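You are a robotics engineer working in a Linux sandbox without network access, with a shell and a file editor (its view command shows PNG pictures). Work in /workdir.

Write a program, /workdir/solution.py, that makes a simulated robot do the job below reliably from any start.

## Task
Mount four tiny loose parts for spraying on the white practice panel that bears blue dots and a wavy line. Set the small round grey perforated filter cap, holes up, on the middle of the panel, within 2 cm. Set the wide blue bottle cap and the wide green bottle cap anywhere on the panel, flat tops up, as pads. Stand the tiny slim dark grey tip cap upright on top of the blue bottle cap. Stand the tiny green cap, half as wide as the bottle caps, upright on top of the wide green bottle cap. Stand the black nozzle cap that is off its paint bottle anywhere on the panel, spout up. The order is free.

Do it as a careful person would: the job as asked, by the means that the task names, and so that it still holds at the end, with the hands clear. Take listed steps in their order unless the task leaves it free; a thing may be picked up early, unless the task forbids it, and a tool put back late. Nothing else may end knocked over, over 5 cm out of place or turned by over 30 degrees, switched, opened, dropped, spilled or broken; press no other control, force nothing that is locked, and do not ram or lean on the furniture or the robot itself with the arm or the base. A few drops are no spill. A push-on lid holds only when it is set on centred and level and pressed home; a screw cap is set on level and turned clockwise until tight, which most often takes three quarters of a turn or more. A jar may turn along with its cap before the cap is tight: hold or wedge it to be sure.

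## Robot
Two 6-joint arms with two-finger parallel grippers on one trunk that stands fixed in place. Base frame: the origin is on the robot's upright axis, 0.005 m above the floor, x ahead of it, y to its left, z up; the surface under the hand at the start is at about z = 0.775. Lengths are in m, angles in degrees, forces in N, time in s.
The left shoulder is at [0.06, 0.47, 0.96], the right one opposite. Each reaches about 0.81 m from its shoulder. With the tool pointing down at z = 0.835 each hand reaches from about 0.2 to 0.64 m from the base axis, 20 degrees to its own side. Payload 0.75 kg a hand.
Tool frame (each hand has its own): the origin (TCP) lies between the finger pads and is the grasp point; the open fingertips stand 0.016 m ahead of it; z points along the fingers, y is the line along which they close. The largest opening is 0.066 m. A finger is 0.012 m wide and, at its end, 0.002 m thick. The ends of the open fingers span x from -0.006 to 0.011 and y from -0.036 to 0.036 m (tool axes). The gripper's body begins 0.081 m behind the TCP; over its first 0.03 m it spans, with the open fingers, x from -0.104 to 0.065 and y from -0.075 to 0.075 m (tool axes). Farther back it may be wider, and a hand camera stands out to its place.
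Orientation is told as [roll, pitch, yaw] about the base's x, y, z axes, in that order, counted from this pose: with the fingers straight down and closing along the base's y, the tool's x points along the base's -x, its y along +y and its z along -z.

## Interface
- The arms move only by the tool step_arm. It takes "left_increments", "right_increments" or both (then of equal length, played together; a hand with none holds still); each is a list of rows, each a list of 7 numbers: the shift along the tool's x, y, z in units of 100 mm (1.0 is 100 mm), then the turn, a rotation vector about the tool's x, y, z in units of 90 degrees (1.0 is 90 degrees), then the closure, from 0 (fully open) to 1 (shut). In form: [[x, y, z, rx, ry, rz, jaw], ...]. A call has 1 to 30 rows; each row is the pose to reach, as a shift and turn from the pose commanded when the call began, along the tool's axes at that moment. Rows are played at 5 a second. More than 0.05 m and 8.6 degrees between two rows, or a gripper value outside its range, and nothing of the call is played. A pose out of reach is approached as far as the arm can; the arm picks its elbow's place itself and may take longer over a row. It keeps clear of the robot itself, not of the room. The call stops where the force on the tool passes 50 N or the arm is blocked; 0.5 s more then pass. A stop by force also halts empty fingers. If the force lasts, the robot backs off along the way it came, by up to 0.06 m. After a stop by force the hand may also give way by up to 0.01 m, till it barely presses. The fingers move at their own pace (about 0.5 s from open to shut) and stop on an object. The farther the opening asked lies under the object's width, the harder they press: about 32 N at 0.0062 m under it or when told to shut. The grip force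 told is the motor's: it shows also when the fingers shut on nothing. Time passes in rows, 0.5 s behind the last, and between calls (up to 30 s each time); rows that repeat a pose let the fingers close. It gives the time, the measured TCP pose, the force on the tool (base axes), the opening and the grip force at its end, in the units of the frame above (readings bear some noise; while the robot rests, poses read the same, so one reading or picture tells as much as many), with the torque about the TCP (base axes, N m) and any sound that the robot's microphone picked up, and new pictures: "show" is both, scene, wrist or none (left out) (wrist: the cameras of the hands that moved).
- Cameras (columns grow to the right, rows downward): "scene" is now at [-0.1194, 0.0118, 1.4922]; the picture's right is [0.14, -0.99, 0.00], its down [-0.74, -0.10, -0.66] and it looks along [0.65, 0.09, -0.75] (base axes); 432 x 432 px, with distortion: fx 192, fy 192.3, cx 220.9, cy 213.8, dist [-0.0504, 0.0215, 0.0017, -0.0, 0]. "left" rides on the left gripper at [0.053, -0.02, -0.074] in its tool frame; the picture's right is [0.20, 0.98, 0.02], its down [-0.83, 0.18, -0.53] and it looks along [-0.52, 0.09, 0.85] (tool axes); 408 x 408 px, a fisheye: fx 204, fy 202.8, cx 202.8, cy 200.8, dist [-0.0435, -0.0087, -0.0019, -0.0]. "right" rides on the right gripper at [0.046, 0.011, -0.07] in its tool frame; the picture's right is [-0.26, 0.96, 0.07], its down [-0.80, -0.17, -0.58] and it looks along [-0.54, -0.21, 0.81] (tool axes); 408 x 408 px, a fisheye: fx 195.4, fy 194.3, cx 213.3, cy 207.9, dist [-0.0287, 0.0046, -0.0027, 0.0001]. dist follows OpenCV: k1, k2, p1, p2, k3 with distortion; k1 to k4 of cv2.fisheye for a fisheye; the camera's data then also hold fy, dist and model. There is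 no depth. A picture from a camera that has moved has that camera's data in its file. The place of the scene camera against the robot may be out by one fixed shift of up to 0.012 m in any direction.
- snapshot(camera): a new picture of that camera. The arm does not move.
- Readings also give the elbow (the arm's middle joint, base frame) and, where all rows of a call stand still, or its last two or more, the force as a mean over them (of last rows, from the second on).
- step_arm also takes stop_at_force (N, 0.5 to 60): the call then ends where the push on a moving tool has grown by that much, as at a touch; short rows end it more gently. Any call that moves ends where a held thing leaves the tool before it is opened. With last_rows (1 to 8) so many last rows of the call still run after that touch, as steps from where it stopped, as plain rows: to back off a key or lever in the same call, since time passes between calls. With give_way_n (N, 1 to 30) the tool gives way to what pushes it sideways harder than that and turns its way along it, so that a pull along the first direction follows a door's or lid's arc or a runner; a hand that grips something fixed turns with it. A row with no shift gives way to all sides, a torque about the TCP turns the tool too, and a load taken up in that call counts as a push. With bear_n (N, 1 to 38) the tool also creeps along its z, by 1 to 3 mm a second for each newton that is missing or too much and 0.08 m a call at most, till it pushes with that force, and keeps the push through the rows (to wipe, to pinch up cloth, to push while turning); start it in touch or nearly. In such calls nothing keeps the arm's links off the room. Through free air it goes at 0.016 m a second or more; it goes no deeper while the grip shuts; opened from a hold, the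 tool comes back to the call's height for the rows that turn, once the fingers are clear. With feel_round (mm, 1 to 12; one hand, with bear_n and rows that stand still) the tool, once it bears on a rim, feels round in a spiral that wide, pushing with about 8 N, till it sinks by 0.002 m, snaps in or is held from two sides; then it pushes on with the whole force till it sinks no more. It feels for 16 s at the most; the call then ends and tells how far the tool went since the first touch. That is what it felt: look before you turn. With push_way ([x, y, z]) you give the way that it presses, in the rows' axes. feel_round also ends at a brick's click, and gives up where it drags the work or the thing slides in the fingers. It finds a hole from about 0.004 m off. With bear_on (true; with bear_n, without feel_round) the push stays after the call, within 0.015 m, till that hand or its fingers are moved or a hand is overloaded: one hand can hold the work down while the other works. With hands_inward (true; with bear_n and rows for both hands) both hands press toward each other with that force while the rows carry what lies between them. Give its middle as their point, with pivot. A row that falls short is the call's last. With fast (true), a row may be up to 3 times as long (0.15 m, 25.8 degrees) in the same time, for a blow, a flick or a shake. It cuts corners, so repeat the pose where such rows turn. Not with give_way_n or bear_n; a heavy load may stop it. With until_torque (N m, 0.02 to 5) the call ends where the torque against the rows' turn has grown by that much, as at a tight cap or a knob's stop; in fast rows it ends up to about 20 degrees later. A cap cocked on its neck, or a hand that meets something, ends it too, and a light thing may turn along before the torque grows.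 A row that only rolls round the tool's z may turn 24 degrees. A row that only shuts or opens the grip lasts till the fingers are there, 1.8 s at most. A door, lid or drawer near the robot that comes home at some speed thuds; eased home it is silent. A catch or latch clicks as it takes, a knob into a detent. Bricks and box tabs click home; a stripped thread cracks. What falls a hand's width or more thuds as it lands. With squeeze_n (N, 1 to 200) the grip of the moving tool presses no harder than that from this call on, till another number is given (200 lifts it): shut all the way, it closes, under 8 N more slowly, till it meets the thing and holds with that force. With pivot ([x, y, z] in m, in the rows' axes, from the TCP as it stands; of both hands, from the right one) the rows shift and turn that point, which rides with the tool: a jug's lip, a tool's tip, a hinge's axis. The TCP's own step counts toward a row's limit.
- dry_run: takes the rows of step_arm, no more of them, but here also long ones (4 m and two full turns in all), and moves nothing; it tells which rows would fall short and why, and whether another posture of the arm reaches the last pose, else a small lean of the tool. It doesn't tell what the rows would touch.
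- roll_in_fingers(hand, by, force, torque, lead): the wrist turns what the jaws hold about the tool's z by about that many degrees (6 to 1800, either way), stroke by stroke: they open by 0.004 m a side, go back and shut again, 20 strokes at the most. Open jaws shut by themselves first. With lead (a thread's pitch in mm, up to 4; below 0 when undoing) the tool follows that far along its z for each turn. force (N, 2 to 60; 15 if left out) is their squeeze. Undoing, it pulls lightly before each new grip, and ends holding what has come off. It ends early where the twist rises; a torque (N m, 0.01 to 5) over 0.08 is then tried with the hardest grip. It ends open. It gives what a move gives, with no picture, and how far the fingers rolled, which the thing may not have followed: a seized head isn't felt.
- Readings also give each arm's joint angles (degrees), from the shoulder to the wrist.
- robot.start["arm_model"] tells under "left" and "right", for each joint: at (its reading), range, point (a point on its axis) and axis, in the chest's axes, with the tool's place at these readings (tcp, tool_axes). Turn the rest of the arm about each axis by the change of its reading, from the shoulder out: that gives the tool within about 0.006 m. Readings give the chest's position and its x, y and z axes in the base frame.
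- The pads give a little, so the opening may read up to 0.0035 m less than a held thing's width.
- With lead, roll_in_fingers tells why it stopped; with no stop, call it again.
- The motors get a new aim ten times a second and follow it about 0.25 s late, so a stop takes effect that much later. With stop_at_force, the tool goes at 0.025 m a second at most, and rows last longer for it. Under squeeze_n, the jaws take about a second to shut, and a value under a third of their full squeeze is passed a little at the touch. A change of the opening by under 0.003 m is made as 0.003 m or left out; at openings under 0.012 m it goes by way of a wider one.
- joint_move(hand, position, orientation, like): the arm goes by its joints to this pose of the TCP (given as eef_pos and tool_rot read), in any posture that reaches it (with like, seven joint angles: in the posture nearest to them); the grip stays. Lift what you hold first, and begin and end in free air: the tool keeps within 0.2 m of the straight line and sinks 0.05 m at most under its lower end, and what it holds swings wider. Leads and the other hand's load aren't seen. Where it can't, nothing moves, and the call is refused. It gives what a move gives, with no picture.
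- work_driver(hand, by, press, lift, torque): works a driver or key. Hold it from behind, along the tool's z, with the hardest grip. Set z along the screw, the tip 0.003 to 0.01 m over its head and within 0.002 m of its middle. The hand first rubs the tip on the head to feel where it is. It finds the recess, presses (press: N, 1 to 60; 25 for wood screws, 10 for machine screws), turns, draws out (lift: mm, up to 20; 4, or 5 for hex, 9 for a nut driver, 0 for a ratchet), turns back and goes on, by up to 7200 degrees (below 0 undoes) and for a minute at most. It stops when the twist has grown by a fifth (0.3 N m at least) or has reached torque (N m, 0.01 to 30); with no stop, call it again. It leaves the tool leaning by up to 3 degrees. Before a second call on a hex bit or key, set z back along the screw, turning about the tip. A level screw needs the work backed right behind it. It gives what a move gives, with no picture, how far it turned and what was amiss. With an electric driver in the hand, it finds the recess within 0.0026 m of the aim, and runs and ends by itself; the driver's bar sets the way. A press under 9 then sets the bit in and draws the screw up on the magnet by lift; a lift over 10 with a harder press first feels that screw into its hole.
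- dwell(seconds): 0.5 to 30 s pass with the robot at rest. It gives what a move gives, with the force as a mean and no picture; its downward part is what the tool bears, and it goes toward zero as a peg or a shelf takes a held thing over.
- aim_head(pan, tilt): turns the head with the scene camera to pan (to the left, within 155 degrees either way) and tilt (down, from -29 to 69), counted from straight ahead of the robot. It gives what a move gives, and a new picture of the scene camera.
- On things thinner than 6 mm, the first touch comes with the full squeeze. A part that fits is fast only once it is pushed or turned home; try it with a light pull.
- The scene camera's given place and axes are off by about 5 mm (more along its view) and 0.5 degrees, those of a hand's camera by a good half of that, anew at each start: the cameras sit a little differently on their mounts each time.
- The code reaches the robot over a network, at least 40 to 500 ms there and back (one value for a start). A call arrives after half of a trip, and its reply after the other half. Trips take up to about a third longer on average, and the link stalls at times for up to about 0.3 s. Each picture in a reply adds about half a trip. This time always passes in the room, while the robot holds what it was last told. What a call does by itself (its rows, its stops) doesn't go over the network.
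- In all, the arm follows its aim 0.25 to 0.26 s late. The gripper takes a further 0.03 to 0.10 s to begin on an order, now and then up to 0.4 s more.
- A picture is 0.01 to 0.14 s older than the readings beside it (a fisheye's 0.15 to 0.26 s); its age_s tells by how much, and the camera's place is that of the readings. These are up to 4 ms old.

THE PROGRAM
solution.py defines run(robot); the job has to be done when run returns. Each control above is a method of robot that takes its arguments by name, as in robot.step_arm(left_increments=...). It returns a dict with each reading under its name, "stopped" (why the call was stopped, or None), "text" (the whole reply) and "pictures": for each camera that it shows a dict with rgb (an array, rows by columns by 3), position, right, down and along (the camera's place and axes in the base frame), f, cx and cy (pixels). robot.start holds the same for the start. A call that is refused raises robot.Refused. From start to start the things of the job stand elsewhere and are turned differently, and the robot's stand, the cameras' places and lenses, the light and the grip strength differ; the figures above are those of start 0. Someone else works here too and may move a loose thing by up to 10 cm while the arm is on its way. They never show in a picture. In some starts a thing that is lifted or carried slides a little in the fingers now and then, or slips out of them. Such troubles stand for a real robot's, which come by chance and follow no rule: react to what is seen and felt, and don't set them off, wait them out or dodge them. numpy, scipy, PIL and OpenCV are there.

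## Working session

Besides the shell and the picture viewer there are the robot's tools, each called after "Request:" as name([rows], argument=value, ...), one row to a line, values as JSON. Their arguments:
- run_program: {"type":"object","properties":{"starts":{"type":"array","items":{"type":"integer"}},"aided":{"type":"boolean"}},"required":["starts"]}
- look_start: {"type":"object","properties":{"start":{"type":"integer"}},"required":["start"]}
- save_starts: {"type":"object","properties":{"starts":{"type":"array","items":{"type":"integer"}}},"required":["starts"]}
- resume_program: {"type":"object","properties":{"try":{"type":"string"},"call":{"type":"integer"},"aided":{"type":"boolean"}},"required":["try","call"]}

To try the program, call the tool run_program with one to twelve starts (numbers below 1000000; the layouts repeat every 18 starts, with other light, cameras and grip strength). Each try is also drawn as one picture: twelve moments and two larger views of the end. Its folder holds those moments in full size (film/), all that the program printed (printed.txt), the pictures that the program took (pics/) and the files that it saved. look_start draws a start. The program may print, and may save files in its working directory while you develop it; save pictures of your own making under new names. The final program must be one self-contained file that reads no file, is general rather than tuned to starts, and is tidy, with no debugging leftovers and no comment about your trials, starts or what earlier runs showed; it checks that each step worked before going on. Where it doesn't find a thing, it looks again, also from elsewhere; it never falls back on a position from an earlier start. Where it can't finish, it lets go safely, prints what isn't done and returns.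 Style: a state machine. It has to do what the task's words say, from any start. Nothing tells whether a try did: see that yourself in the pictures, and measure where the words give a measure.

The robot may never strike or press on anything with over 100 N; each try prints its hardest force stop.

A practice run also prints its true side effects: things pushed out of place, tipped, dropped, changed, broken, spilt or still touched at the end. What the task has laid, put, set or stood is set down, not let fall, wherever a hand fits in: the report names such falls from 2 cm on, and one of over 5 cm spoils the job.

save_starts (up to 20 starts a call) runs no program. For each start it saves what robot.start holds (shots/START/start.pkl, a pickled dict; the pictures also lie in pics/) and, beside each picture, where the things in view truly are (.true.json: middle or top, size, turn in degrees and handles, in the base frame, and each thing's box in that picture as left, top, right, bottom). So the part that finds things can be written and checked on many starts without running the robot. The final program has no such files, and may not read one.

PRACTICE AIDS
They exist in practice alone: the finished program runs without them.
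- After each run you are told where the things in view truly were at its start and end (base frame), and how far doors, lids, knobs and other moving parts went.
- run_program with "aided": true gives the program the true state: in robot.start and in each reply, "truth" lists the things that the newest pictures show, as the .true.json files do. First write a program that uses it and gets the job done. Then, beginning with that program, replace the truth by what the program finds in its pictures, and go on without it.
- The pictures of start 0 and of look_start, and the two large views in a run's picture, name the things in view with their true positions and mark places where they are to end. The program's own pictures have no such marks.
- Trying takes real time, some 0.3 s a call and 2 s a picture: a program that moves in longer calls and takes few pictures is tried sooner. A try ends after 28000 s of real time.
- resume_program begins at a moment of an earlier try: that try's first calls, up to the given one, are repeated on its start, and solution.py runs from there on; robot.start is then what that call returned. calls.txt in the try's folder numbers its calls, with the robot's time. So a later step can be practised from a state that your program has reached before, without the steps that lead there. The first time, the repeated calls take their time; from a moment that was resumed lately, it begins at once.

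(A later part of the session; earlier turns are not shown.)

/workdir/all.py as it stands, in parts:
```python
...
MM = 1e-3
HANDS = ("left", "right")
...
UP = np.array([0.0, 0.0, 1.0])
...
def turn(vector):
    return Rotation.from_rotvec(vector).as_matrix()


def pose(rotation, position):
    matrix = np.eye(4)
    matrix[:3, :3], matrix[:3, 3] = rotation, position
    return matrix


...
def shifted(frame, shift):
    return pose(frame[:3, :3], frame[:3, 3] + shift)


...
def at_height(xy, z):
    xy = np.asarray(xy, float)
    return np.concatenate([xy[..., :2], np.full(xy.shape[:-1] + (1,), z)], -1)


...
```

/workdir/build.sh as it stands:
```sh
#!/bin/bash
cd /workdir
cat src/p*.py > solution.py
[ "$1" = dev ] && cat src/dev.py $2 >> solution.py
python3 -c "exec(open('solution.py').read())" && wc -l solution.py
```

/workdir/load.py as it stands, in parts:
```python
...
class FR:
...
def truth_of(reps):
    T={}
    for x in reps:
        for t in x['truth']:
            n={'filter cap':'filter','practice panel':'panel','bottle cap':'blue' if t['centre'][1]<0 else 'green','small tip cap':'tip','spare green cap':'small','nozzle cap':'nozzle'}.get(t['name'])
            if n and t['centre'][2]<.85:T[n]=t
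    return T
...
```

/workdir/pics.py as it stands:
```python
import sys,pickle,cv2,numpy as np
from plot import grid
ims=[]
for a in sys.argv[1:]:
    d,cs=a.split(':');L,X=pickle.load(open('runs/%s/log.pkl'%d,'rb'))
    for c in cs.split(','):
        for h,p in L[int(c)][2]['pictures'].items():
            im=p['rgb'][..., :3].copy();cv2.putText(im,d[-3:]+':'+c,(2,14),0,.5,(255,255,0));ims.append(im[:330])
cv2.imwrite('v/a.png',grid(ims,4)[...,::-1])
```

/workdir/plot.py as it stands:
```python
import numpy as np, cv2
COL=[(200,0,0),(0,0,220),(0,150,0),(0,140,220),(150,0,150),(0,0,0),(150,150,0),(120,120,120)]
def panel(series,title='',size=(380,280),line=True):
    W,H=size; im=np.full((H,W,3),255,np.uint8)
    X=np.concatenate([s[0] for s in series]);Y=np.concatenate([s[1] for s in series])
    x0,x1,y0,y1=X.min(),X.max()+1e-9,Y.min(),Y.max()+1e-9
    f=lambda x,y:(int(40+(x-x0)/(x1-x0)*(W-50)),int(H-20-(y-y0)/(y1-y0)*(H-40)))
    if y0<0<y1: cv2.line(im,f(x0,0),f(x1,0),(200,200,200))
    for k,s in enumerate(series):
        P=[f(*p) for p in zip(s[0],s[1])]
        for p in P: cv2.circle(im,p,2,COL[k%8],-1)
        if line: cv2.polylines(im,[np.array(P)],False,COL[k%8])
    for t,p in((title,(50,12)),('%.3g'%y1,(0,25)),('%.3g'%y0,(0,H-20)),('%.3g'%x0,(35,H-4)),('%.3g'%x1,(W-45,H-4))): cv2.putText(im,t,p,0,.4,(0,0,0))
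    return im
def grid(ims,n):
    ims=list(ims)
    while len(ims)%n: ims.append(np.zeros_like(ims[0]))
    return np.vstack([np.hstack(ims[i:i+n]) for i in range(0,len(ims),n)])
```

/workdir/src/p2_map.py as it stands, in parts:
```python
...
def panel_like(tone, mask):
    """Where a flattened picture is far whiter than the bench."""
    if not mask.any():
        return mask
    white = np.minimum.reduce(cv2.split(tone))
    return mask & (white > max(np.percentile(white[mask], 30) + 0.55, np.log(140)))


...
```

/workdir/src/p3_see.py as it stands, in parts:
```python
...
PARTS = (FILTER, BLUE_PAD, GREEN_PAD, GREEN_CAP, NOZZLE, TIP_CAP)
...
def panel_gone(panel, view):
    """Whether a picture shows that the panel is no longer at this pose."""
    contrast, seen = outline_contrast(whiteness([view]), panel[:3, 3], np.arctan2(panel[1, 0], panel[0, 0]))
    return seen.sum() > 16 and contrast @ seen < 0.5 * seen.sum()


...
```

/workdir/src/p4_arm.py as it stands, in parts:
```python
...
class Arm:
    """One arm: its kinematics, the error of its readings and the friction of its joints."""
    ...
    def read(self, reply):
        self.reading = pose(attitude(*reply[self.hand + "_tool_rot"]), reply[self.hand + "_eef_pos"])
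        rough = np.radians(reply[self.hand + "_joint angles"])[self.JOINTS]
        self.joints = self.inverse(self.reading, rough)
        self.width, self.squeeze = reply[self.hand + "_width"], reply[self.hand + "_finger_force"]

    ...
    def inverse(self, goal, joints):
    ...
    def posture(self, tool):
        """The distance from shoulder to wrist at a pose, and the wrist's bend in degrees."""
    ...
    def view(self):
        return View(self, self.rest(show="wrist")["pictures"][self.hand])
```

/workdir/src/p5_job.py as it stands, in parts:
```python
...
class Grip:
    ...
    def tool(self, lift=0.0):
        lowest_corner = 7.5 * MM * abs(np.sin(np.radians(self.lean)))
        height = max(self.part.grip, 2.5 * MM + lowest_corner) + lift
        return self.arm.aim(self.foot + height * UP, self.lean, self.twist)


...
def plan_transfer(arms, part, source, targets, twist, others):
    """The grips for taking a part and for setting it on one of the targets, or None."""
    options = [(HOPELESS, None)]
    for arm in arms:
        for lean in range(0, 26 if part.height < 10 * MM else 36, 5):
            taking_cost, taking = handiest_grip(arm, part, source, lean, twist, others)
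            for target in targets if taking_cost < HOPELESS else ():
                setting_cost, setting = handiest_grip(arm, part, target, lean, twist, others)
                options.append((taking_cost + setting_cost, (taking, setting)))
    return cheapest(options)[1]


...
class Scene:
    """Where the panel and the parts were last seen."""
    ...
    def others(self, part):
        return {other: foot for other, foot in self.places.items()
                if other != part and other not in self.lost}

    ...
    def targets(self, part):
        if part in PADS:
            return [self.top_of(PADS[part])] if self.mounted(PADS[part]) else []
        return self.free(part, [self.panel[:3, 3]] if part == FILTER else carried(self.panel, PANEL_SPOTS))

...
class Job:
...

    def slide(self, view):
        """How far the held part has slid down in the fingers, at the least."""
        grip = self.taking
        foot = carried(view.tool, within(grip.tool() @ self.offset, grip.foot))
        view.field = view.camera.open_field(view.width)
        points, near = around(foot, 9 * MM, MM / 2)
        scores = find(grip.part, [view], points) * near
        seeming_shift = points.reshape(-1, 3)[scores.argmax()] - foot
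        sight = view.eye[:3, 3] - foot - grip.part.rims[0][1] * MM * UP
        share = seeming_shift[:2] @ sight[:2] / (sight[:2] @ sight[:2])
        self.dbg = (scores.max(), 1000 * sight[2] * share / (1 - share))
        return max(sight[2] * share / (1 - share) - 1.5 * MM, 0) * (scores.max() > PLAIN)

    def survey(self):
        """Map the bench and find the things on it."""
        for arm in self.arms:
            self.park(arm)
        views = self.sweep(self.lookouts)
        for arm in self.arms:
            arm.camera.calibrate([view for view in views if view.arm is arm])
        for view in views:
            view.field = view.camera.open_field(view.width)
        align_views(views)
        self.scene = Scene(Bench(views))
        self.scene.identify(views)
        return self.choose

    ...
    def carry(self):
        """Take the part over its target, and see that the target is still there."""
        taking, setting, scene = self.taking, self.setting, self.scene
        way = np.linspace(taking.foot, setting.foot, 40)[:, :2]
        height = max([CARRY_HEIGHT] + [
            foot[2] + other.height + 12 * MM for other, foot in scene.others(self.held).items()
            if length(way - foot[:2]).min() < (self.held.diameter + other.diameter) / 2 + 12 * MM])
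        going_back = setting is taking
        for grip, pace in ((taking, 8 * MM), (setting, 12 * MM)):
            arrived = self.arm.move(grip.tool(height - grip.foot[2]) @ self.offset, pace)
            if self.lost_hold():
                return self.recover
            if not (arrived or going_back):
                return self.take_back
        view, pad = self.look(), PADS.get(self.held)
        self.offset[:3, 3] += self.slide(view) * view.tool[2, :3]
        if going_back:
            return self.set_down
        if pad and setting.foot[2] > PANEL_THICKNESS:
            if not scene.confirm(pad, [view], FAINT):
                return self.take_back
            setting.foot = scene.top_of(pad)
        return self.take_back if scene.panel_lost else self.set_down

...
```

```bash
cd /workdir && python3 - <<'EOF'
s=open('src/p5_job.py').read()
i=s.index('    def slide(');j=s.index('    def survey(');s=s[:i]+s[j:]
s=s.replace('''        self.offset[:3, 3] += self.slide(view) * view.tool[2, :3]
''','')
open('src/p5_job.py','w').write(s)
s=open('src/p3_see.py').read()
s=s.replace("contrast @ seen < 0.5 * seen.sum()","contrast @ seen < 0.4 * seen.sum()")
open('src/p3_see.py','w').write(s)
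EOF
cat > c12.py <<'EOF'
# plans for all layouts from truth
from load import *
import json
KEY=dict(zip(('filter','blue','green','small','nozzle','tip'),PARTS))
for s in range(18):
    st=pickle.load(open('shots/%d/start.pkl'%s,'rb'));arms=[Arm(FR(st),h) for h in HANDS];R=[]
    for k in (s,s+18,s+36):
        for f in glob.glob('shots/%d/pics/*.true.json'%k):
            J=json.load(open(f));R.append({'truth':J if isinstance(J,list) else J['things']})
    T=truth_of(R[::-1]);S=Scene(None);S.panel=pose(turn(np.radians(T['panel']['yaw'])*UP),at_height(np.array(T['panel']['centre']),.003));S.panel_lost=False;S.lost=set()
    for n,p in KEY.items():S.places[p]=at_height(np.array(T[n]['centre']),0) if n in T else np.array([.28,-.36,0])
    o='';t0=time.time()
    for p in PARTS:
        pl=plan_transfer(arms,p,S.places[p],S.targets(p),0,S.others(p))
        if not pl:o+=' | NONE        ';S.places[p]=S.targets(p)[0];continue
        a,b=pl;S.places[p]=b.foot;o+=' | %s L%2d %3d %3d b%2d'%(a.arm.hand[0],a.lean,a.twist,b.twist,min(a.arm.posture(g.tool())[1] for g in pl))
    print('%2d'%s,o,'%.0f'%(time.time()-t0))
g=a.tool();print(a.arm.posture(g),np.degrees(a.arm.inverse(shifted(g,.78*UP),a.arm.joints)))
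EOF
python3 c12.py; python3 pics.py 014_start11:$(grep -B1 TAKE_BACK runs/014_start11/dev.txt | grep look | tail -1 | awk '{print $2}')
```

```text
 0  | r L15   0   0 b38 | r L10   0   0 b50 | l L 0   0   0 b60 | l L 0   0   0 b45 | l L 0   0 -45 b57 | r L10   0   0 b43 1
 1  | r L 0   0   0 b45 | r L 0   0   0 b49 | l L 0   0   0 b59 | l L 0   0   0 b48 | l L 0   0  15 b53 | r L 0   0   0 b42 1
 2  | r L10   0   0 b39 | r L 0   0   0 b63 | l L 0   0   0 b54 | l L 0   0   0 b39 | l L 0   0   0 b48 | r L 0   0   0 b52 1
 3  | r L15   0   0 b36 | r L10   0   0 b51 | l L 0   0   0 b51 | l L 0   0   0 b53 | l L 0   0   0 b49 | r L 0   0   0 b64 1
 4  | r L 5   0   0 b42 | r L 0   0   0 b60 | l L 0   0   0 b56 | l L 0   0   0 b59 | l L 0   0  15 b51 | r L 0   0   0 b61 1
 5  | r L15   0   0 b37 | r L 0   0   0 b68 | l L 0   0   0 b60 | l L 0   0   0 b41 | l L 0   0   0 b51 | r L 0   0   0 b54 1
 6  | r L25 -30   0 b28 | r L20   0   0 b37 | l L 0   0 -45 b64 | l L 0   0   0 b52 | l L20   0   0 b26 | r L20   0   0 b29 1
 7  | r L10   0   0 b38 | r L 5   0   0 b60 | l L10   0 -30 b54 | l L 0   0   0 b59 | l L25 -15  15 b24 | r L 0   0   0 b65 1
 8  | r L25   0   0 b29 | r L20   0   0 b32 | l L 0   0   0 b56 | l L 0   0   0 b43 | l L 0   0 -45 b57 | r L20   0   0 b31 1
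 9  | r L 0   0   0 b49 | r L 0   0   0 b50 | l L10   0   0 b55 | l L 5   0   0 b58 | l L10   0 -45 b46 | r L 0   0   0 b38 1
10  | r L20  15   0 b24 | r L10   0   0 b46 | l L 0   0   0 b68 | l L 0   0   0 b61 | l L10   0   0 b42 | r L10   0   0 b30 1
11  | r L20 -30   0 b39 | r L10   0   0 b50 | l L 0   0  15 b68 | l L 0   0   0 b47 | l L 5   0   0 b49 | r L10   0   0 b30 1
12  | r L15   0   0 b34 | r L 5   0   0 b60 | l L 0   0   0 b60 | l L 0   0   0 b43 | l L 0   0   0 b48 | r L 0   0   0 b42 1
13  | r L25 -45   0 b27 | r L20   0   0 b32 | l L 0   0 -15 b59 | l L 0   0   0 b34 | l L 5   0   0 b45 | l L10   0   0 b51 1
14  | r L 5   0   0 b31 | r L 0   0   0 b62 | l L 0   0   0 b58 | l L 0   0   0 b47 | l L 0   0   0 b57 | r L 0   0   0 b51 1
15  | r L 0   0   0 b50 | r L 0   0   0 b62 | l L15   0 -15 b34 | l L15   0   0 b27 | l L35  30   0 b22 | r L 0   0   0 b41 1
16  | r L 0   0   0 b52 | r L 0   0   0 b46 | l L20   0   0 b31 | r L15   0   0 b33 | l L20  15 -15 b26 | r L 0   0   0 b34 1
17  | r L10   0   0 b38 | r L 0   0   0 b63 | l L 0   0 -15 b60 | l L 0   0   0 b47 | l L 0   0   0 b57 | r L 0   0   0 b59 1
(np.float64(0.4919912213812037), np.float64(59.2693022932316)) [46.32 38.1  82.65 -0.   59.31 -0.04]
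```

View /workdir/v/a.png

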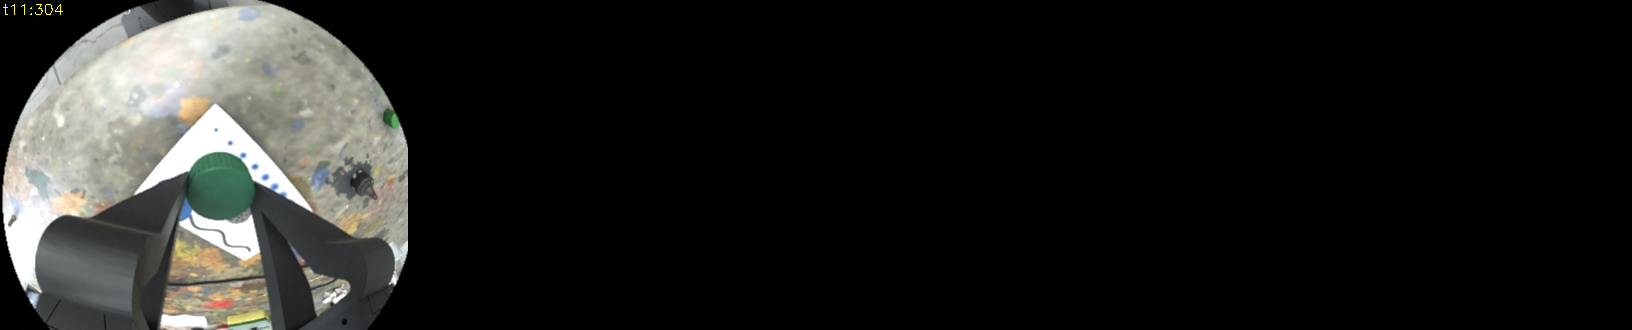

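```bash
cd /workdir && python3 - <<'EOF'
s=open('src/p2_map.py').read()
s=s.replace("max(np.percentile(white[mask], 30) + 0.55, np.log(140))","np.clip(np.percentile(white[mask], 30) + 0.55, *np.log([140, 252]))")
open('src/p2_map.py','w').write(s)
s=open('src/p5_job.py').read()
s=s.replace("range(0, 26 if part.height < 10 * MM else 36, 5)","range(0, 26, 5)")
open('src/p5_job.py','w').write(s)
EOF
./build.sh dev
```

```text
1147 solution.py
```

Request:
run_program(starts=[9,11,13,14,15,17,24,26,34,36,39,43], aided=true)

```text
start 9: the program ran to its end; ended at 312 s after 171 calls; force stops 0; side effects: none; picture: runs/015_start9/film.png
truly, at the start (base frame, m): filter cap middle [0.411, -0.241, 0.79], turned 137.0 degrees; practice panel middle [0.332, -0.094, 0.787], turned 127.0 degrees; bottle cap middle [0.492, -0.244, 0.794], turned -60.0 degrees; bottle cap middle [0.524, 0.149, 0.794], turned -82.0 degrees; small tip cap middle [0.269, -0.245, 0.796], turned -42.0 degrees; spare green cap middle [0.411, 0.064, 0.792], turned -106.0 degrees; nozzle cap middle [0.461, 0.152, 0.802], turned -103.0 degrees; airbrush needle stop middle [0.587, -0.417, 0.792], turned to 0.0 degrees (shut 0.0, open 360.0); airbrush middle [0.576, -0.481, 0.795], turned -88.0 degrees; nozzle cap middle [0.716, -0.471, 0.926], turned -94.0 degrees; used cotton swab middle [0.661, 0.07, 0.788], turned -90.0 degrees
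truly, at the end (base frame, m): filter cap middle [0.334, -0.094, 0.793], turned 158.0 degrees; practice panel middle [0.332, -0.094, 0.787], turned 127.0 degrees; bottle cap middle [0.342, -0.148, 0.797], turned -39.0 degrees; bottle cap middle [0.323, -0.039, 0.797], turned -111.0 degrees; small tip cap middle [0.343, -0.148, 0.815], turned -41.0 degrees; spare green cap middle [0.325, -0.039, 0.811], turned -119.0 degrees; nozzle cap middle [0.284, -0.068, 0.805], turned -177.0 degrees; kitchen roll middle [0.564, 0.498, 0.897], turned 63.0 degrees; airbrush needle stop middle [0.587, -0.417, 0.792], turned to 0.0 degrees (shut 0.0, open 360.0); airbrush middle [0.576, -0.481, 0.795], turned -88.0 degrees; detail brush middle [0.652, -0.499, 0.789], turned 165.0 degrees; nozzle cap middle [0.716, -0.471, 0.926], turned -94.0 degrees; measuring jug middle [0.695, 0.458, 0.844], turned -91.0 degrees
truly, parts that move: airbrush needle stop turns from 0 (shut) to 360 (open) degrees: 0 at the start, 0 to 0 on the way, 0 at the end; paint mixer shaft turns from 0 (shut) to 360 (open) degrees: 0 at the start, 0 to 0 on the way, 0 at the end; airbrush paint lever turns from 0 (shut) to 22 (open) degrees: -0 at the start, -0 to -0 on the way, -0 at the end; airbrush air button slides from 0 (shut) to 2 (open) mm: -0 at the start, -0 to -0 on the way, -0 at the end
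sur * * * * * * cho ins fin | real 622 cpu 76 MB 337

start 11: the program ran to its end; ended at 364 s after 189 calls; force stops 0; side effects: none; picture: runs/015_start11/film.png
truly, at the start (base frame, m): filter cap middle [0.506, -0.171, 0.785], turned -102.0 degrees; practice panel middle [0.43, 0.038, 0.782], turned 33.0 degrees; bottle cap middle [0.535, -0.216, 0.789], turned -101.0 degrees; bottle cap middle [0.513, 0.17, 0.789], turned -56.0 degrees; small tip cap middle [0.372, -0.279, 0.791], turned -28.0 degrees; spare green cap middle [0.361, 0.203, 0.787], turned 141.0 degrees; nozzle cap middle [0.43, 0.172, 0.797], turned -130.0 degrees; airbrush needle stop middle [0.647, -0.372, 0.786], turned to 0.0 degrees (shut 0.0, open 360.0); airbrush middle [0.644, -0.438, 0.789], turned -81.0 degrees
truly, at the end (base frame, m): filter cap middle [0.432, 0.039, 0.788], turned -51.0 degrees; practice panel middle [0.43, 0.039, 0.782], turned 33.0 degrees; bottle cap middle [0.401, -0.01, 0.792], turned -75.0 degrees; bottle cap middle [0.373, 0.031, 0.792], turned -77.0 degrees; small tip cap middle [0.402, -0.008, 0.81], turned -6.0 degrees; spare green cap middle [0.374, 0.032, 0.806], turned 128.0 degrees; nozzle cap middle [0.458, 0.086, 0.8], turned -150.0 degrees; kitchen roll middle [0.484, 0.515, 0.896], turned -12.0 degrees; airbrush needle stop middle [0.647, -0.372, 0.786], turned to 0.0 degrees (shut 0.0, open 360.0); mixing cup middle [0.651, 0.37, 0.801], turned -120.0 degrees; airbrush middle [0.644, -0.438, 0.789], turned -81.0 degrees; water bottle middle [0.566, 0.681, 0.88], turned 139.0 degrees
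truly, parts that move: airbrush needle stop turns from 0 (shut) to 360 (open) degrees: 0 at the start, 0 to 0 on the way, 0 at the end; airbrush air button slides from 0 (shut) to 2 (open) mm: -0 at the start, -0 to -0 on the way, -0 at the end; paint mixer shaft turns from 0 (shut) to 360 (open) degrees: 0 at the start, 0 to 0 on the way, 0 at the end
sur * * * * cho app wit cho app wit cho app wit cho app wit * * cho ins fin | real 644 cpu 85 MB 345

start 13: the program ran to its end; ended at 374 s after 169 calls; force stops 0; side effects: none; picture: runs/015_start13/film.png
truly, at the start (base frame, m): filter cap middle [0.324, -0.228, 0.793], turned 92.0 degrees; practice panel middle [0.432, 0.078, 0.79], turned 1.0 degrees; bottle cap middle [0.498, -0.171, 0.797], turned -118.0 degrees; bottle cap middle [0.482, 0.206, 0.797], turned -101.0 degrees; small tip cap middle [0.327, -0.045, 0.799], turned -8.0 degrees; spare green cap middle [0.284, 0.314, 0.795], turned -17.0 degrees; nozzle cap middle [0.414, 0.201, 0.805], turned -139.0 degrees; used cotton swab middle [0.628, 0.146, 0.79], turned -84.0 degrees
truly, at the end (base frame, m): filter cap middle [0.434, 0.078, 0.796], turned 152.0 degrees; practice panel middle [0.433, 0.079, 0.79], turned 2.0 degrees; bottle cap middle [0.384, 0.052, 0.8], turned -94.0 degrees; bottle cap middle [0.382, 0.101, 0.8], turned -132.0 degrees; small tip cap middle [0.385, 0.052, 0.818], turned 2.0 degrees; spare green cap middle [0.382, 0.101, 0.814], turned -31.0 degrees; nozzle cap middle [0.482, 0.104, 0.808], turned -142.0 degrees; mixing cup middle [0.601, 0.412, 0.809], turned -71.0 degrees; airbrush needle stop middle [0.605, -0.346, 0.794], turned to 0.0 degrees (shut 0.0, open 360.0); airbrush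 middle [0.601, -0.411, 0.797], turned -82.0 degrees; measuring jug middle [0.618, 0.552, 0.847], turned -41.0 degrees
truly, parts that move: airbrush needle stop turns from 0 (shut) to 360 (open) degrees: 0 at the start, 0 to 0 on the way, 0 at the end; paint mixer shaft turns from 0 (shut) to 360 (open) degrees: 0 at the start, 0 to 0 on the way, 0 at the end; airbrush air button slides from 0 (shut) to 2 (open) mm: -0 at the start, -0 to -0 on the way, -0 at the end
sur * * * * * * cho ins fin | real 694 cpu 76 MB 349

start 14: the program ran to its end; ended at 329 s after 170 calls; force stops 0; side effects: none; picture: runs/015_start14/film.png
truly, at the start (base frame, m): filter cap middle [0.338, -0.325, 0.783], turned 86.0 degrees; practice panel middle [0.337, 0.03, 0.78], turned -130.0 degrees; bottle cap middle [0.498, -0.206, 0.786], turned -72.0 degrees; bottle cap middle [0.504, 0.176, 0.786], turned -85.0 degrees; small tip cap middle [0.302, -0.113, 0.788], turned -94.0 degrees; spare green cap middle [0.359, 0.195, 0.785], turned -166.0 degrees; nozzle cap middle [0.433, 0.17, 0.795], turned -94.0 degrees; airbrush needle stop middle [0.59, -0.384, 0.784], turned to 0.0 degrees (shut 0.0, open 360.0); air hose middle [0.676, 0.003, 0.787]
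truly, at the end (base frame, m): filter cap middle [0.339, 0.029, 0.786], turned 119.0 degrees; practice panel middle [0.338, 0.03, 0.78], turned -130.0 degrees; bottle cap middle [0.324, -0.025, 0.789], turned -43.0 degrees; bottle cap middle [0.352, 0.083, 0.789], turned -104.0 degrees; small tip cap middle [0.327, -0.025, 0.807], turned -90.0 degrees; spare green cap middle [0.351, 0.084, 0.804], turned -176.0 degrees; nozzle cap middle [0.285, 0.009, 0.798], turned -119.0 degrees; kitchen roll middle [0.473, 0.637, 0.902], turned 82.0 degrees; airbrush needle stop middle [0.59, -0.384, 0.784], turned to 0.0 degrees (shut 0.0, open 360.0); airbrush middle [0.581, -0.449, 0.787], turned -86.0 degrees; measuring jug middle [0.665, 0.489, 0.836], turned -72.0 degrees; mixing cup middle [0.672, 0.36, 0.799], turned -34.0 degrees; detail brush middle [0.658, -0.464, 0.781], turned 167.0 degrees
truly, parts that move: airbrush needle stop turns from 0 (shut) to 360 (open) degrees: 0 at the start, 0 to 0 on the way, 0 at the end; airbrush air button slides from 0 (shut) to 2 (open) mm: -0 at the start, -0 to -0 on the way, -0 at the end; paint mixer shaft turns from 0 (shut) to 360 (open) degrees: 0 at the start, 0 to 0 on the way, 0 at the end; airbrush paint lever turns from 0 (shut) to 22 (open) degrees: -0 at the start, -0 to -0 on the way, -0 at the end
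sur * * * * * * cho ins fin | real 670 cpu 81 MB 344

start 15: the program ran to its end; ended at 821 s after 432 calls; force stops 0; side effects: none; picture: runs/015_start15/film.png
truly, at the start (base frame, m): filter cap middle [0.411, -0.218, 0.791], turned -172.0 degrees; practice panel middle [0.43, -0.067, 0.788], turned 160.0 degrees; bottle cap middle [0.504, -0.166, 0.794], turned -74.0 degrees; bottle cap middle [0.475, 0.224, 0.794], turned -55.0 degrees; small tip cap middle [0.343, -0.287, 0.796], turned 32.0 degrees; spare green cap middle [0.271, 0.098, 0.793], turned 30.0 degrees; nozzle cap middle [0.407, 0.214, 0.803], turned -62.0 degrees; used cotton swab middle [0.622, 0.176, 0.788], turned -81.0 degrees; air hose middle [0.655, 0.068, 0.795]; airbrush needle stop middle [0.629, -0.317, 0.792], turned to 0.0 degrees (shut 0.0, open 360.0); mixing cup middle [0.61, 0.414, 0.807], turned -101.0 degrees
truly, at the end (base frame, m): filter cap middle [0.43, -0.067, 0.794], turned -160.0 degrees; practice panel middle [0.43, -0.067, 0.788], turned 160.0 degrees; bottle cap middle [0.371, -0.079, 0.797], turned 23.0 degrees; bottle cap middle [0.392, -0.029, 0.797], turned -96.0 degrees; small tip cap middle [0.377, -0.073, 0.802], turned 51.0 degrees; spare green cap middle [0.392, -0.03, 0.812], turned 34.0 degrees; nozzle cap middle [0.469, -0.108, 0.806], turned -113.0 degrees; kitchen roll middle [0.415, 0.565, 0.898], turned -8.0 degrees; measuring jug middle [0.565, 0.57, 0.844], turned -10.0 degrees; airbrush needle stop middle [0.629, -0.317, 0.792], turned to 0.0 degrees (shut 0.0, open 360.0); airbrush middle [0.629, -0.382, 0.795], turned -79.0 degrees
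truly, parts that move: airbrush needle stop turns from 0 (shut) to 360 (open) degrees: 0 at the start, 0 to 0 on the way, 0 at the end; airbrush air button slides from 0 (shut) to 2 (open) mm: -0 at the start, -0 to -0 on the way, -0 at the end; paint mixer shaft turns from 0 (shut) to 360 (open) degrees: 0 at the start, 0 to 0 on the way, 0 at the end
Not done: the tip cap is not mounted.
sur * * cho sea cho sea cho sea cho sea cho app wit cho app wit cho app wit cho app wit * * * * * * cho ins cho sea cho ins fin | real 1270 cpu 204 MB 354

start 17: the program ran to its end; ended at 371 s after 198 calls; force stops 0; side effects: none; picture: runs/015_start17/film.png
truly, at the start (base frame, m): filter cap middle [0.474, -0.276, 0.793], turned 133.0 degrees; practice panel middle [0.354, 0.037, 0.79], turned -140.0 degrees; bottle cap middle [0.503, -0.201, 0.797], turned -101.0 degrees; bottle cap middle [0.527, 0.192, 0.797], turned -95.0 degrees; small tip cap middle [0.396, -0.118, 0.799], turned -100.0 degrees; spare green cap middle [0.336, 0.171, 0.795], turned -33.0 degrees; nozzle cap middle [0.461, 0.211, 0.805], turned -121.0 degrees; air hose middle [0.664, 0.035, 0.797]; used cotton swab middle [0.671, 0.123, 0.79], turned -90.0 degrees
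truly, at the end (base frame, m): filter cap middle [0.358, 0.037, 0.796], turned 168.0 degrees; practice panel middle [0.354, 0.037, 0.79], turned -140.0 degrees; bottle cap middle [0.335, -0.014, 0.8], turned -72.0 degrees; bottle cap middle [0.377, 0.087, 0.8], turned -129.0 degrees; small tip cap middle [0.335, -0.014, 0.818], turned -95.0 degrees; spare green cap middle [0.377, 0.088, 0.814], turned -36.0 degrees; nozzle cap middle [0.3, 0.023, 0.808], turned -150.0 degrees; kitchen roll middle [0.609, 0.522, 0.912], turned 125.0 degrees; airbrush needle stop middle [0.596, -0.364, 0.794], turned to 0.0 degrees (shut 0.0, open 360.0); airbrush middle [0.585, -0.428, 0.797], turned -88.0 degrees; detail brush middle [0.661, -0.446, 0.791], turned 165.0 degrees; cleaning pot lid middle [0.656, -0.537, 0.845], turned -131.0 degrees; nozzle cap middle [0.726, -0.417, 0.929], turned -94.0 degrees
truly, parts that move: airbrush needle stop turns from 0 (shut) to 360 (open) degrees: 0 at the start, 0 to 0 on the way, 0 at the end; paint mixer shaft turns from 0 (shut) to 360 (open) degrees: 0 at the start, 0 to 0 on the way, 0 at the end; airbrush air button slides from 0 (shut) to 2 (open) mm: -0 at the start, -0 to -0 on the way, -0 at the end
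sur * * * * * cho app wit cho sea * cho ins fin | real 685 cpu 96 MB 340

start 24: the program ran to its end; ended at 320 s after 168 calls; force stops 0; side effects: none; picture: runs/015_start24/film.png
truly, at the start (base frame, m): filter cap middle [0.501, -0.26, 0.776], turned 55.0 degrees; practice panel middle [0.444, 0.044, 0.773], turned -35.0 degrees; bottle cap middle [0.54, -0.17, 0.779], turned -113.0 degrees; bottle cap middle [0.544, 0.216, 0.779], turned -107.0 degrees; small tip cap middle [0.444, -0.143, 0.781], turned -136.0 degrees; spare green cap middle [0.477, 0.31, 0.778], turned 131.0 degrees; nozzle cap middle [0.472, 0.216, 0.788], turned -143.0 degrees; kitchen roll middle [0.526, 0.566, 0.884], turned -174.0 degrees
truly, at the end (base frame, m): filter cap middle [0.443, 0.042, 0.779], turned 83.0 degrees; practice panel middle [0.445, 0.044, 0.773], turned -35.0 degrees; bottle cap middle [0.39, 0.052, 0.782], turned -103.0 degrees; bottle cap middle [0.416, 0.092, 0.782], turned -171.0 degrees; small tip cap middle [0.391, 0.051, 0.8], turned -119.0 degrees; spare green cap middle [0.417, 0.092, 0.797], turned 107.0 degrees; nozzle cap middle [0.498, 0.039, 0.791], turned -156.0 degrees; kitchen roll middle [0.526, 0.566, 0.884], turned -174.0 degrees; airbrush needle stop middle [0.654, -0.333, 0.777], turned to 0.0 degrees (shut 0.0, open 360.0); airbrush middle [0.648, -0.398, 0.78], turned -83.0 degrees
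truly, parts that move: airbrush needle stop turns from 0 (shut) to 360 (open) degrees: 0 at the start, 0 to 0 on the way, 0 at the end; airbrush air button slides from 0 (shut) to 2 (open) mm: -0 at the start, -0 to -0 on the way, -0 at the end; paint mixer shaft turns from 0 (shut) to 360 (open) degrees: 0 at the start, 0 to 0 on the way, 0 at the end
sur * * * * * * cho ins fin | real 676 cpu 84 MB 351

start 26: the program ran to its end; ended at 330 s after 167 calls; force stops 0; side effects: none; picture: runs/015_start26/film.png
truly, at the start (base frame, m): filter cap middle [0.497, -0.104, 0.781], turned -71.0 degrees; practice panel middle [0.401, 0.076, 0.778], turned -43.0 degrees; bottle cap middle [0.506, -0.181, 0.785], turned -108.0 degrees; bottle cap middle [0.524, 0.21, 0.785], turned -139.0 degrees; small tip cap middle [0.395, -0.079, 0.787], turned 55.0 degrees; spare green cap middle [0.378, 0.282, 0.783], turned 84.0 degrees; nozzle cap middle [0.464, 0.209, 0.793], turned -68.0 degrees; mixing cup middle [0.686, 0.388, 0.797], turned -95.0 degrees; air hose middle [0.655, 0.037, 0.785]; airbrush needle stop middle [0.606, -0.354, 0.782], turned to 0.0 degrees (shut 0.0, open 360.0)
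truly, at the end (base frame, m): filter cap middle [0.401, 0.076, 0.784], turned -53.0 degrees; practice panel middle [0.401, 0.076, 0.778], turned -43.0 degrees; bottle cap middle [0.421, 0.025, 0.788], turned -87.0 degrees; bottle cap middle [0.381, 0.129, 0.788], turned -156.0 degrees; small tip cap middle [0.421, 0.027, 0.806], turned 60.0 degrees; spare green cap middle [0.382, 0.13, 0.802], turned 68.0 degrees; nozzle cap middle [0.348, 0.093, 0.796], turned -132.0 degrees; airbrush needle stop middle [0.606, -0.354, 0.782], turned to 0.0 degrees (shut 0.0, open 360.0); airbrush middle [0.597, -0.419, 0.785], turned -86.0 degrees; detail brush middle [0.674, -0.434, 0.779], turned 167.0 degrees
truly, parts that move: airbrush needle stop turns from 0 (shut) to 360 (open) degrees: 0 at the start, 0 to 0 on the way, 0 at the end; paint mixer shaft turns from 0 (shut) to 360 (open) degrees: 0 at the start, 0 to 0 on the way, 0 at the end; airbrush air button slides from 0 (shut) to 2 (open) mm: -0 at the start, -0 to -0 on the way, -0 at the end; airbrush paint lever turns from 0 (shut) to 22 (open) degrees: -0 at the start, -0 to -0 on the way, -0 at the end
sur * * * * * * cho ins fin | real 662 cpu 81 MB 347

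start 34: the program ran to its end; ended at 320 s after 173 calls; force stops 0; side effects: none; picture: runs/015_start34/film.png
truly, at the start (base frame, m): filter cap middle [0.478, -0.171, 0.789], turned -44.0 degrees; practice panel middle [0.35, -0.141, 0.787], turned 102.0 degrees; bottle cap middle [0.495, -0.247, 0.793], turned -75.0 degrees; bottle cap middle [0.485, 0.161, 0.793], turned -72.0 degrees; small tip cap middle [0.285, -0.36, 0.795], turned 36.0 degrees; spare green cap middle [0.268, 0.093, 0.792], turned 57.0 degrees; nozzle cap middle [0.399, 0.146, 0.802], turned -73.0 degrees; used cotton swab middle [0.631, 0.092, 0.787], turned -85.0 degrees; air hose middle [0.665, -0.002, 0.794]; mixing cup middle [0.626, 0.304, 0.805], turned -119.0 degrees; airbrush needle stop middle [0.604, -0.4, 0.791], turned to 0.0 degrees (shut 0.0, open 360.0); measuring jug middle [0.611, 0.415, 0.843], turned -100.0 degrees
truly, at the end (base frame, m): filter cap middle [0.351, -0.142, 0.792], turned -31.0 degrees; practice panel middle [0.35, -0.141, 0.787], turned 102.0 degrees; bottle cap middle [0.337, -0.196, 0.796], turned -57.0 degrees; bottle cap middle [0.317, -0.098, 0.796], turned -102.0 degrees; spare green cap middle [0.318, -0.097, 0.811], turned 43.0 degrees; nozzle cap middle [0.364, -0.087, 0.805], turned -15.0 degrees; kitchen roll middle [0.451, 0.532, 0.904], turned -8.0 degrees; measuring jug middle [0.611, 0.415, 0.843], turned -100.0 degrees; airbrush needle stop middle [0.604, -0.4, 0.791], turned to 0.0 degrees (shut 0.0, open 360.0); airbrush middle [0.6, -0.465, 0.794], turned -82.0 degrees; mixing cup middle [0.626, 0.304, 0.805], turned -119.0 degrees
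truly, parts that move: airbrush needle stop turns from 0 (shut) to 360 (open) degrees: 0 at the start, 0 to 0 on the way, 0 at the end; paint mixer shaft turns from 0 (shut) to 360 (open) degrees: 0 at the start, 0 to 0 on the way, 0 at the end; airbrush air button slides from 0 (shut) to 2 (open) mm: -0 at the start, -0 to -0 on the way, -0 at the end
sur * * * * * * cho ins fin | real 613 cpu 86 MB 349

start 36: the program ran to its end; ended at 579 s after 308 calls; force stops 0; side effects: none; picture: runs/015_start36/film.png
truly, at the start (base frame, m): filter cap middle [0.402, -0.083, 0.779], turned -165.0 degrees; practice panel middle [0.39, 0.03, 0.777], turned 138.0 degrees; bottle cap middle [0.509, -0.178, 0.783], turned -94.0 degrees; bottle cap middle [0.53, 0.223, 0.783], turned -105.0 degrees; small tip cap middle [0.464, -0.204, 0.785], turned -40.0 degrees; spare green cap middle [0.403, 0.286, 0.782], turned 101.0 degrees; nozzle cap middle [0.465, 0.215, 0.792], turned -88.0 degrees; mixing cup middle [0.656, 0.346, 0.795], turned -53.0 degrees; measuring jug middle [0.673, 0.448, 0.833], turned -127.0 degrees
truly, at the end (base frame, m): filter cap middle [0.391, 0.029, 0.782], turned -157.0 degrees; practice panel middle [0.39, 0.03, 0.777], turned 138.0 degrees; bottle cap middle [0.41, -0.022, 0.786], turned -75.0 degrees; bottle cap middle [0.369, 0.083, 0.786], turned -128.0 degrees; small tip cap middle [0.414, -0.02, 0.804], turned -22.0 degrees; spare green cap middle [0.371, 0.082, 0.801], turned 78.0 degrees; nozzle cap middle [0.337, 0.045, 0.795], turned -112.0 degrees; airbrush needle stop middle [0.606, -0.35, 0.781], turned to 0.0 degrees (shut 0.0, open 360.0); airbrush middle [0.597, -0.415, 0.784], turned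 -87.0 degrees; mixing cup middle [0.656, 0.346, 0.795], turned -53.0 degrees; measuring jug middle [0.673, 0.448, 0.833], turned -127.0 degrees; kitchen roll middle [0.656, 0.608, 0.9], turned 137.0 degrees
truly, parts that move: airbrush needle stop turns from 0 (shut) to 360 (open) degrees: 0 at the start, 0 to 0 on the way, 0 at the end; paint mixer shaft turns from 0 (shut) to 360 (open) degrees: 0 at the start, 0 to 0 on the way, 0 at the end; airbrush air button slides from 0 (shut) to 2 (open) mm: -0 at the start, -0 to -0 on the way, -0 at the end
sur * * * * cho app wit cho sea cho app wit cho sea cho app wit cho sea * * cho ins fin | real 946 cpu 160 MB 352

start 39: the program ran to its end; ended at 356 s after 177 calls; force stops 0; side effects: none; picture: runs/015_start39/film.png
truly, at the start (base frame, m): filter cap middle [0.357, -0.065, 0.777], turned -106.0 degrees; practice panel middle [0.325, 0.066, 0.774], turned 73.0 degrees; bottle cap middle [0.525, -0.136, 0.781], turned -68.0 degrees; bottle cap middle [0.479, 0.251, 0.781], turned -115.0 degrees; small tip cap middle [0.452, -0.129, 0.783], turned 162.0 degrees; spare green cap middle [0.407, 0.172, 0.779], turned -22.0 degrees; nozzle cap middle [0.403, 0.23, 0.789], turned -42.0 degrees; kitchen roll middle [0.455, 0.547, 0.88], turned 59.0 degrees; mixing cup middle [0.635, 0.4, 0.793], turned -100.0 degrees; measuring jug middle [0.605, 0.526, 0.831], turned -42.0 degrees; used cotton swab middle [0.635, 0.198, 0.774], turned -80.0 degrees; air hose middle [0.662, 0.101, 0.781]; used paper wad middle [0.766, 0.339, 0.786]; mixing cup middle [0.736, 0.467, 0.793], turned -91.0 degrees
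truly, at the end (base frame, m): filter cap middle [0.327, 0.067, 0.78], turned -95.0 degrees; practice panel middle [0.325, 0.066, 0.774], turned 73.0 degrees; bottle cap middle [0.288, 0.026, 0.784], turned -38.0 degrees; bottle cap middle [0.316, 0.12, 0.784], turned -141.0 degrees; small tip cap middle [0.291, 0.028, 0.802], turned -172.0 degrees; spare green cap middle [0.316, 0.122, 0.798], turned -35.0 degrees; nozzle cap middle [0.363, 0.107, 0.792], turned -58.0 degrees; kitchen roll middle [0.455, 0.547, 0.88], turned 59.0 degrees; measuring jug middle [0.605, 0.526, 0.831], turned -42.0 degrees; airbrush needle stop middle [0.648, -0.294, 0.778], turned to 0.0 degrees (shut 0.0, open 360.0); airbrush middle [0.649, -0.359, 0.781], turned -78.0 degrees
truly, parts that move: airbrush needle stop turns from 0 (shut) to 360 (open) degrees: 0 at the start, 0 to 0 on the way, 0 at the end; airbrush air button slides from 0 (shut) to 2 (open) mm: -0 at the start, -0 to -0 on the way, -0 at the end; paint mixer shaft turns from 0 (shut) to 360 (open) degrees: 0 at the start, 0 to 0 on the way, 0 at the end
sur * * * * * * cho ins fin | real 687 cpu 83 MB 348

start 43: the program ran to its end; ended at 344 s after 175 calls; force stops 0; side effects: none; picture: runs/015_start43/film.png
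truly, at the start (base frame, m): filter cap middle [0.491, -0.319, 0.782], turned -3.0 degrees; practice panel middle [0.416, -0.016, 0.779], turned -27.0 degrees; bottle cap middle [0.55, -0.181, 0.785], turned -109.0 degrees; bottle cap middle [0.562, 0.195, 0.785], turned -110.0 degrees; spare green cap middle [0.42, 0.137, 0.784], turned 116.0 degrees; nozzle cap middle [0.498, 0.203, 0.794], turned -133.0 degrees; kitchen roll middle [0.544, 0.444, 0.884], turned -96.0 degrees; used cotton swab middle [0.7, 0.13, 0.779], turned -88.0 degrees
truly, at the end (base frame, m): filter cap middle [0.416, -0.017, 0.785], turned 29.0 degrees; practice panel middle [0.416, -0.016, 0.779], turned -27.0 degrees; bottle cap middle [0.361, -0.016, 0.788], turned -83.0 degrees; bottle cap middle [0.386, 0.026, 0.788], turned -165.0 degrees; small tip cap middle [0.363, -0.014, 0.806], turned 55.0 degrees; spare green cap middle [0.388, 0.024, 0.803], turned 105.0 degrees; nozzle cap middle [0.471, -0.018, 0.797], turned -151.0 degrees; kitchen roll middle [0.544, 0.444, 0.884], turned -96.0 degrees; airbrush needle stop middle [0.649, -0.36, 0.783], turned to 0.0 degrees (shut 0.0, open 360.0); airbrush middle [0.641, -0.425, 0.786], turned -85.0 degrees; mixing cup middle [0.674, 0.356, 0.798], turned -43.0 degrees
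truly, parts that move: airbrush needle stop turns from 0 (shut) to 360 (open) degrees: 0 at the start, 0 to 0 on the way, 0 at the end; airbrush air button slides from 0 (shut) to 2 (open) mm: -0 at the start, -0 to -0 on the way, -0 at the end
sur * * * * * * cho ins fin | real 635 cpu 81 MB 336
```

```bash
cd /workdir; grep -E '^[A-Z]|find|look|fingers|STOP|SOUND' runs/015_start15/dev.txt | grep -vE 'CHOOSE|GRASP|CARRY|SET_DOWN' | sed -e 's/ le \[.*\] w / w /' | awk '!/find/ || $(NF-2)>0.3' | cut -c1-150 | sed -n '20,48p'; echo ...;  tail -42 runs/015_start15/dev.txt | grep -v ' mv' | cut -c1-150; grep -A22 'APPROACH.*tip' runs/015_start15/dev.txt | sed -e 's/ le \[.*\] w / w /'| cut -c1-170 | tail -14; for s in 11 36; do grep -A6 'APPROACH.*nozzle' runs/015_start$s/dev.txt | grep -E 'APP|look|find' | sed -e 's/ le \[.*\] w / w /' | cut -c1-120 | head -14; done
```

```text
APPROACH t=140 blue bottle cap right 0 0 0
   look 78 660 w 65.9 tips [ 511.2 -163.6   59.8] | bo [ 504. -166.] foot 786.0 tilt 0
   find blue bottle cap 1 [ 511. -164.    0.] 1.01 / 0.25
   look 80 400 w 50.9 tips [ 511.3 -163.2   27.4] | bo [ 504. -166.] foot 786.0 tilt 0
   find blue bottle cap 1 [ 511. -164.    0.] 1.15 / 0.34
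   fingers 84 0.0 -> 33.1 8.5
   look 87 440 w 32.7 tips [381.3 -75.3  36.9] | bo [375. -76.] foot 820.0 tilt 0
   fingers 91 52.0 -> 51.7 0.0
   look 93 615 w 51.7 tips [381.2 -73.7  61.7] | bo [367. -69.] foot 845.0 tilt 2
SEARCH t=169
SEARCH t=202
SEARCH t=269
   SOUND heard: thud
SEARCH t=371
   find blue bottle cap 28 [ 344. -342.    0.] 0.56 / 0.31
APPROACH t=479 blue bottle cap right 0 0 0
   look 271 681 w 65.7 tips [ 343.4 -341.3   57.8] | bo [ 338. -342.] foot 786.0 tilt 180
   find blue bottle cap 1 [ 350.5 -338.5    0. ] 0.65 / 0.41
WITHDRAW t=514
   fingers 273 52.0 -> 53.8 0.0
APPROACH t=519 blue bottle cap right 0 45 45
   look 276 638 w 65.7 tips [ 350.6 -338.7   61.5] | bo [ 338. -342.] foot 786.0 tilt 180
   find blue bottle cap 1 [ 345.5 -339.5    0. ] 0.79 / -0.04
WITHDRAW t=523
   fingers 278 52.0 -> 54.1 0.0
APPROACH t=527 blue bottle cap right 0 -60 -45
   look 281 562 w 65.9 tips [ 346.3 -339.7   60. ] | bo [ 338. -342.] foot 786.0 tilt 180
   find blue bottle cap 1 [ 345.5 -339.5    0. ] 0.91 / 0.34
   look 283 319 w 50.9 tips [ 347.3 -338.4   29.7] | bo [ 338. -342.] foot 786.0 tilt 180
...
INSPECT t=739
   find filter cap 4 [437. -66.   3.] 0.76 / 0.15
   find blue bottle cap 4 [377.5 -77.4   3. ] 0.41 / -0.14
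   find green bottle cap 4 [398.7 -27.2   3. ] 0.66 / -0.08
   find tiny green cap 4 [398.7 -27.7  19. ] 0.44 / -0.04
   find nozzle cap 4 [ 475.8 -105.8    3. ] 0.99 / 0.14
   find tip cap 4 [348.  -45.9  19. ] 0.00 / -0.02
CHOOSE t=750
SEARCH t=750
   find tip cap 10 [ 547. -354.    0.] 0.41 / 0.37
   find tip cap 10 [386. -70.   3.] 0.44 / 0.26
   find tip cap 10 [395.7   3.8  19. ] -0.02 / -0.05
   find tip cap 10 [350.5 -39.4  19. ] -0.11 / -0.15
CHOOSE t=786
INSPECT t=786
   find filter cap 4 [437. -66.   3.] 0.76 / 0.14
   find blue bottle cap 4 [377.5 -77.4   3. ] 0.44 / -0.12
   find green bottle cap 4 [398.7 -27.2   3. ] 0.65 / -0.10
   find tiny green cap 4 [398.7 -27.7  19. ] 0.44 / -0.08
   find nozzle cap 4 [ 475.8 -105.8    3. ] 0.96 / 0.15
FINISH t=812
   fingers 385 0.0 -> 7.2 20.7
CARRY t=725
   mv 386 r [ 348.8 -285.3   44.8] err [-1.2 -0.5 -3.7] [-0.4  0.8  0.3] F [-1.6, -0.5, -10.6]
   mv 387 r [375.5 -79.9  44.8] err [ 0.8 -1.3  0.5] [ 0.2 -0.  -0.2] F [-12.8, -17.6, -0.6]
   look 388 426 w 7.2 tips [377.  -80.2  45.7] | bo [371. -79.] foot 789.0 tilt 180 | tip [371. -80.] foot 822.0 tilt 0
   find blue bottle cap 1 [383.  -71.9   3. ] 0.75 / 0.60
SET_DOWN t=732
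   mv 389 r [382.5 -72.4  28.8] err [ 0.6 -0.4  1.1] [ 0.2  0.2 -0.2] F [-12.0, -15.6, 2.3]
   fingers 391 29.0 -> 29.3 0.1
   mv 392 r [383.  -72.6  65. ] err [-0.6  0.3 -4. ] [-0.3  0.4  0.2] F [-2.3, -1.1, -9.3]
   look 393 523 w 29.3 tips [382.6 -72.3  61.2] | bo [371. -79.] foot 789.0 tilt 180 | tip [377. -73.] foot 792.0 tilt 0
   find tip cap 1 [380.5 -74.9  19. ] 0.81 / 0.42
CHOOSE t=739
INSPECT t=739
APPROACH t=235 nozzle cap left 5 0 -15
   look 124 667 w 65.6 tips [435.3 167.   58.7] | no [430. 172.] foot 781.0 tilt 0
   find nozzle cap 1 [435.5 168.    0. ] 0.75 / 0.47
   look 126 318 w 41.8 tips [435.4 167.6  27.2] | no [430. 172.] foot 781.0 tilt 0
   find nozzle cap 1 [444.5 167.    0. ] 0.55 / 0.53
APPROACH t=247 nozzle cap left 5 0 -15
   look 131 690 w 65.8 tips [443.5 166.3  60.7] | no [430. 172.] foot 781.0 tilt 0
   find nozzle cap 1 [441.5 169.    0. ] 0.59 / 0.42
   look 133 294 w 41.8 tips [441.3 168.7  25.9] | no [430. 172.] foot 781.0 tilt 0
   find nozzle cap 1 [435.5 167.5   0. ] 0.53 / 0.49
APPROACH t=257 nozzle cap left 5 45 45
   look 138 591 w 65.8 tips [436.  166.4  61.3] | no [430. 172.] foot 781.0 tilt 0
   find nozzle cap 1 [442.5 170.5   0. ] 0.51 / 0.44
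APPROACH t=267 nozzle cap left 5 -45 -45
APPROACH t=225 nozzle cap left 0 0 -45
   look 127 607 w 65.5 tips [466.3 213.9  60. ] | no [465. 215.] foot 775.0 tilt 0
   find nozzle cap 1 [465. 214.   0.] 0.55 / 0.32
   look 129 387 w 41.9 tips [465.7 213.8  28.3] | no [465. 215.] foot 775.0 tilt 0
   find nozzle cap 1 [454.  222.5   0. ] 0.43 / 0.41
APPROACH t=263 nozzle cap left 0 0 -45
   look 154 608 w 65.9 tips [465.9 214.9  56.4] | no [465. 215.] foot 775.0 tilt 0
   find nozzle cap 1 [465. 214.   0.] 0.53 / 0.36
   look 156 351 w 41.9 tips [465.3 212.6  28.2] | no [465. 215.] foot 775.0 tilt 0
   find nozzle cap 1 [465. 214.   0.] 0.48 / 0.45
APPROACH t=346 nozzle cap left 0 45 75
   look 203 592 w 65.9 tips [467.4 215.3  60.3] | no [465. 215.] foot 775.0 tilt 0
   find nozzle cap 1 [465.5 214.    0. ] 0.44 / 0.40
APPROACH t=458 nozzle cap left 0 -45 -45
```

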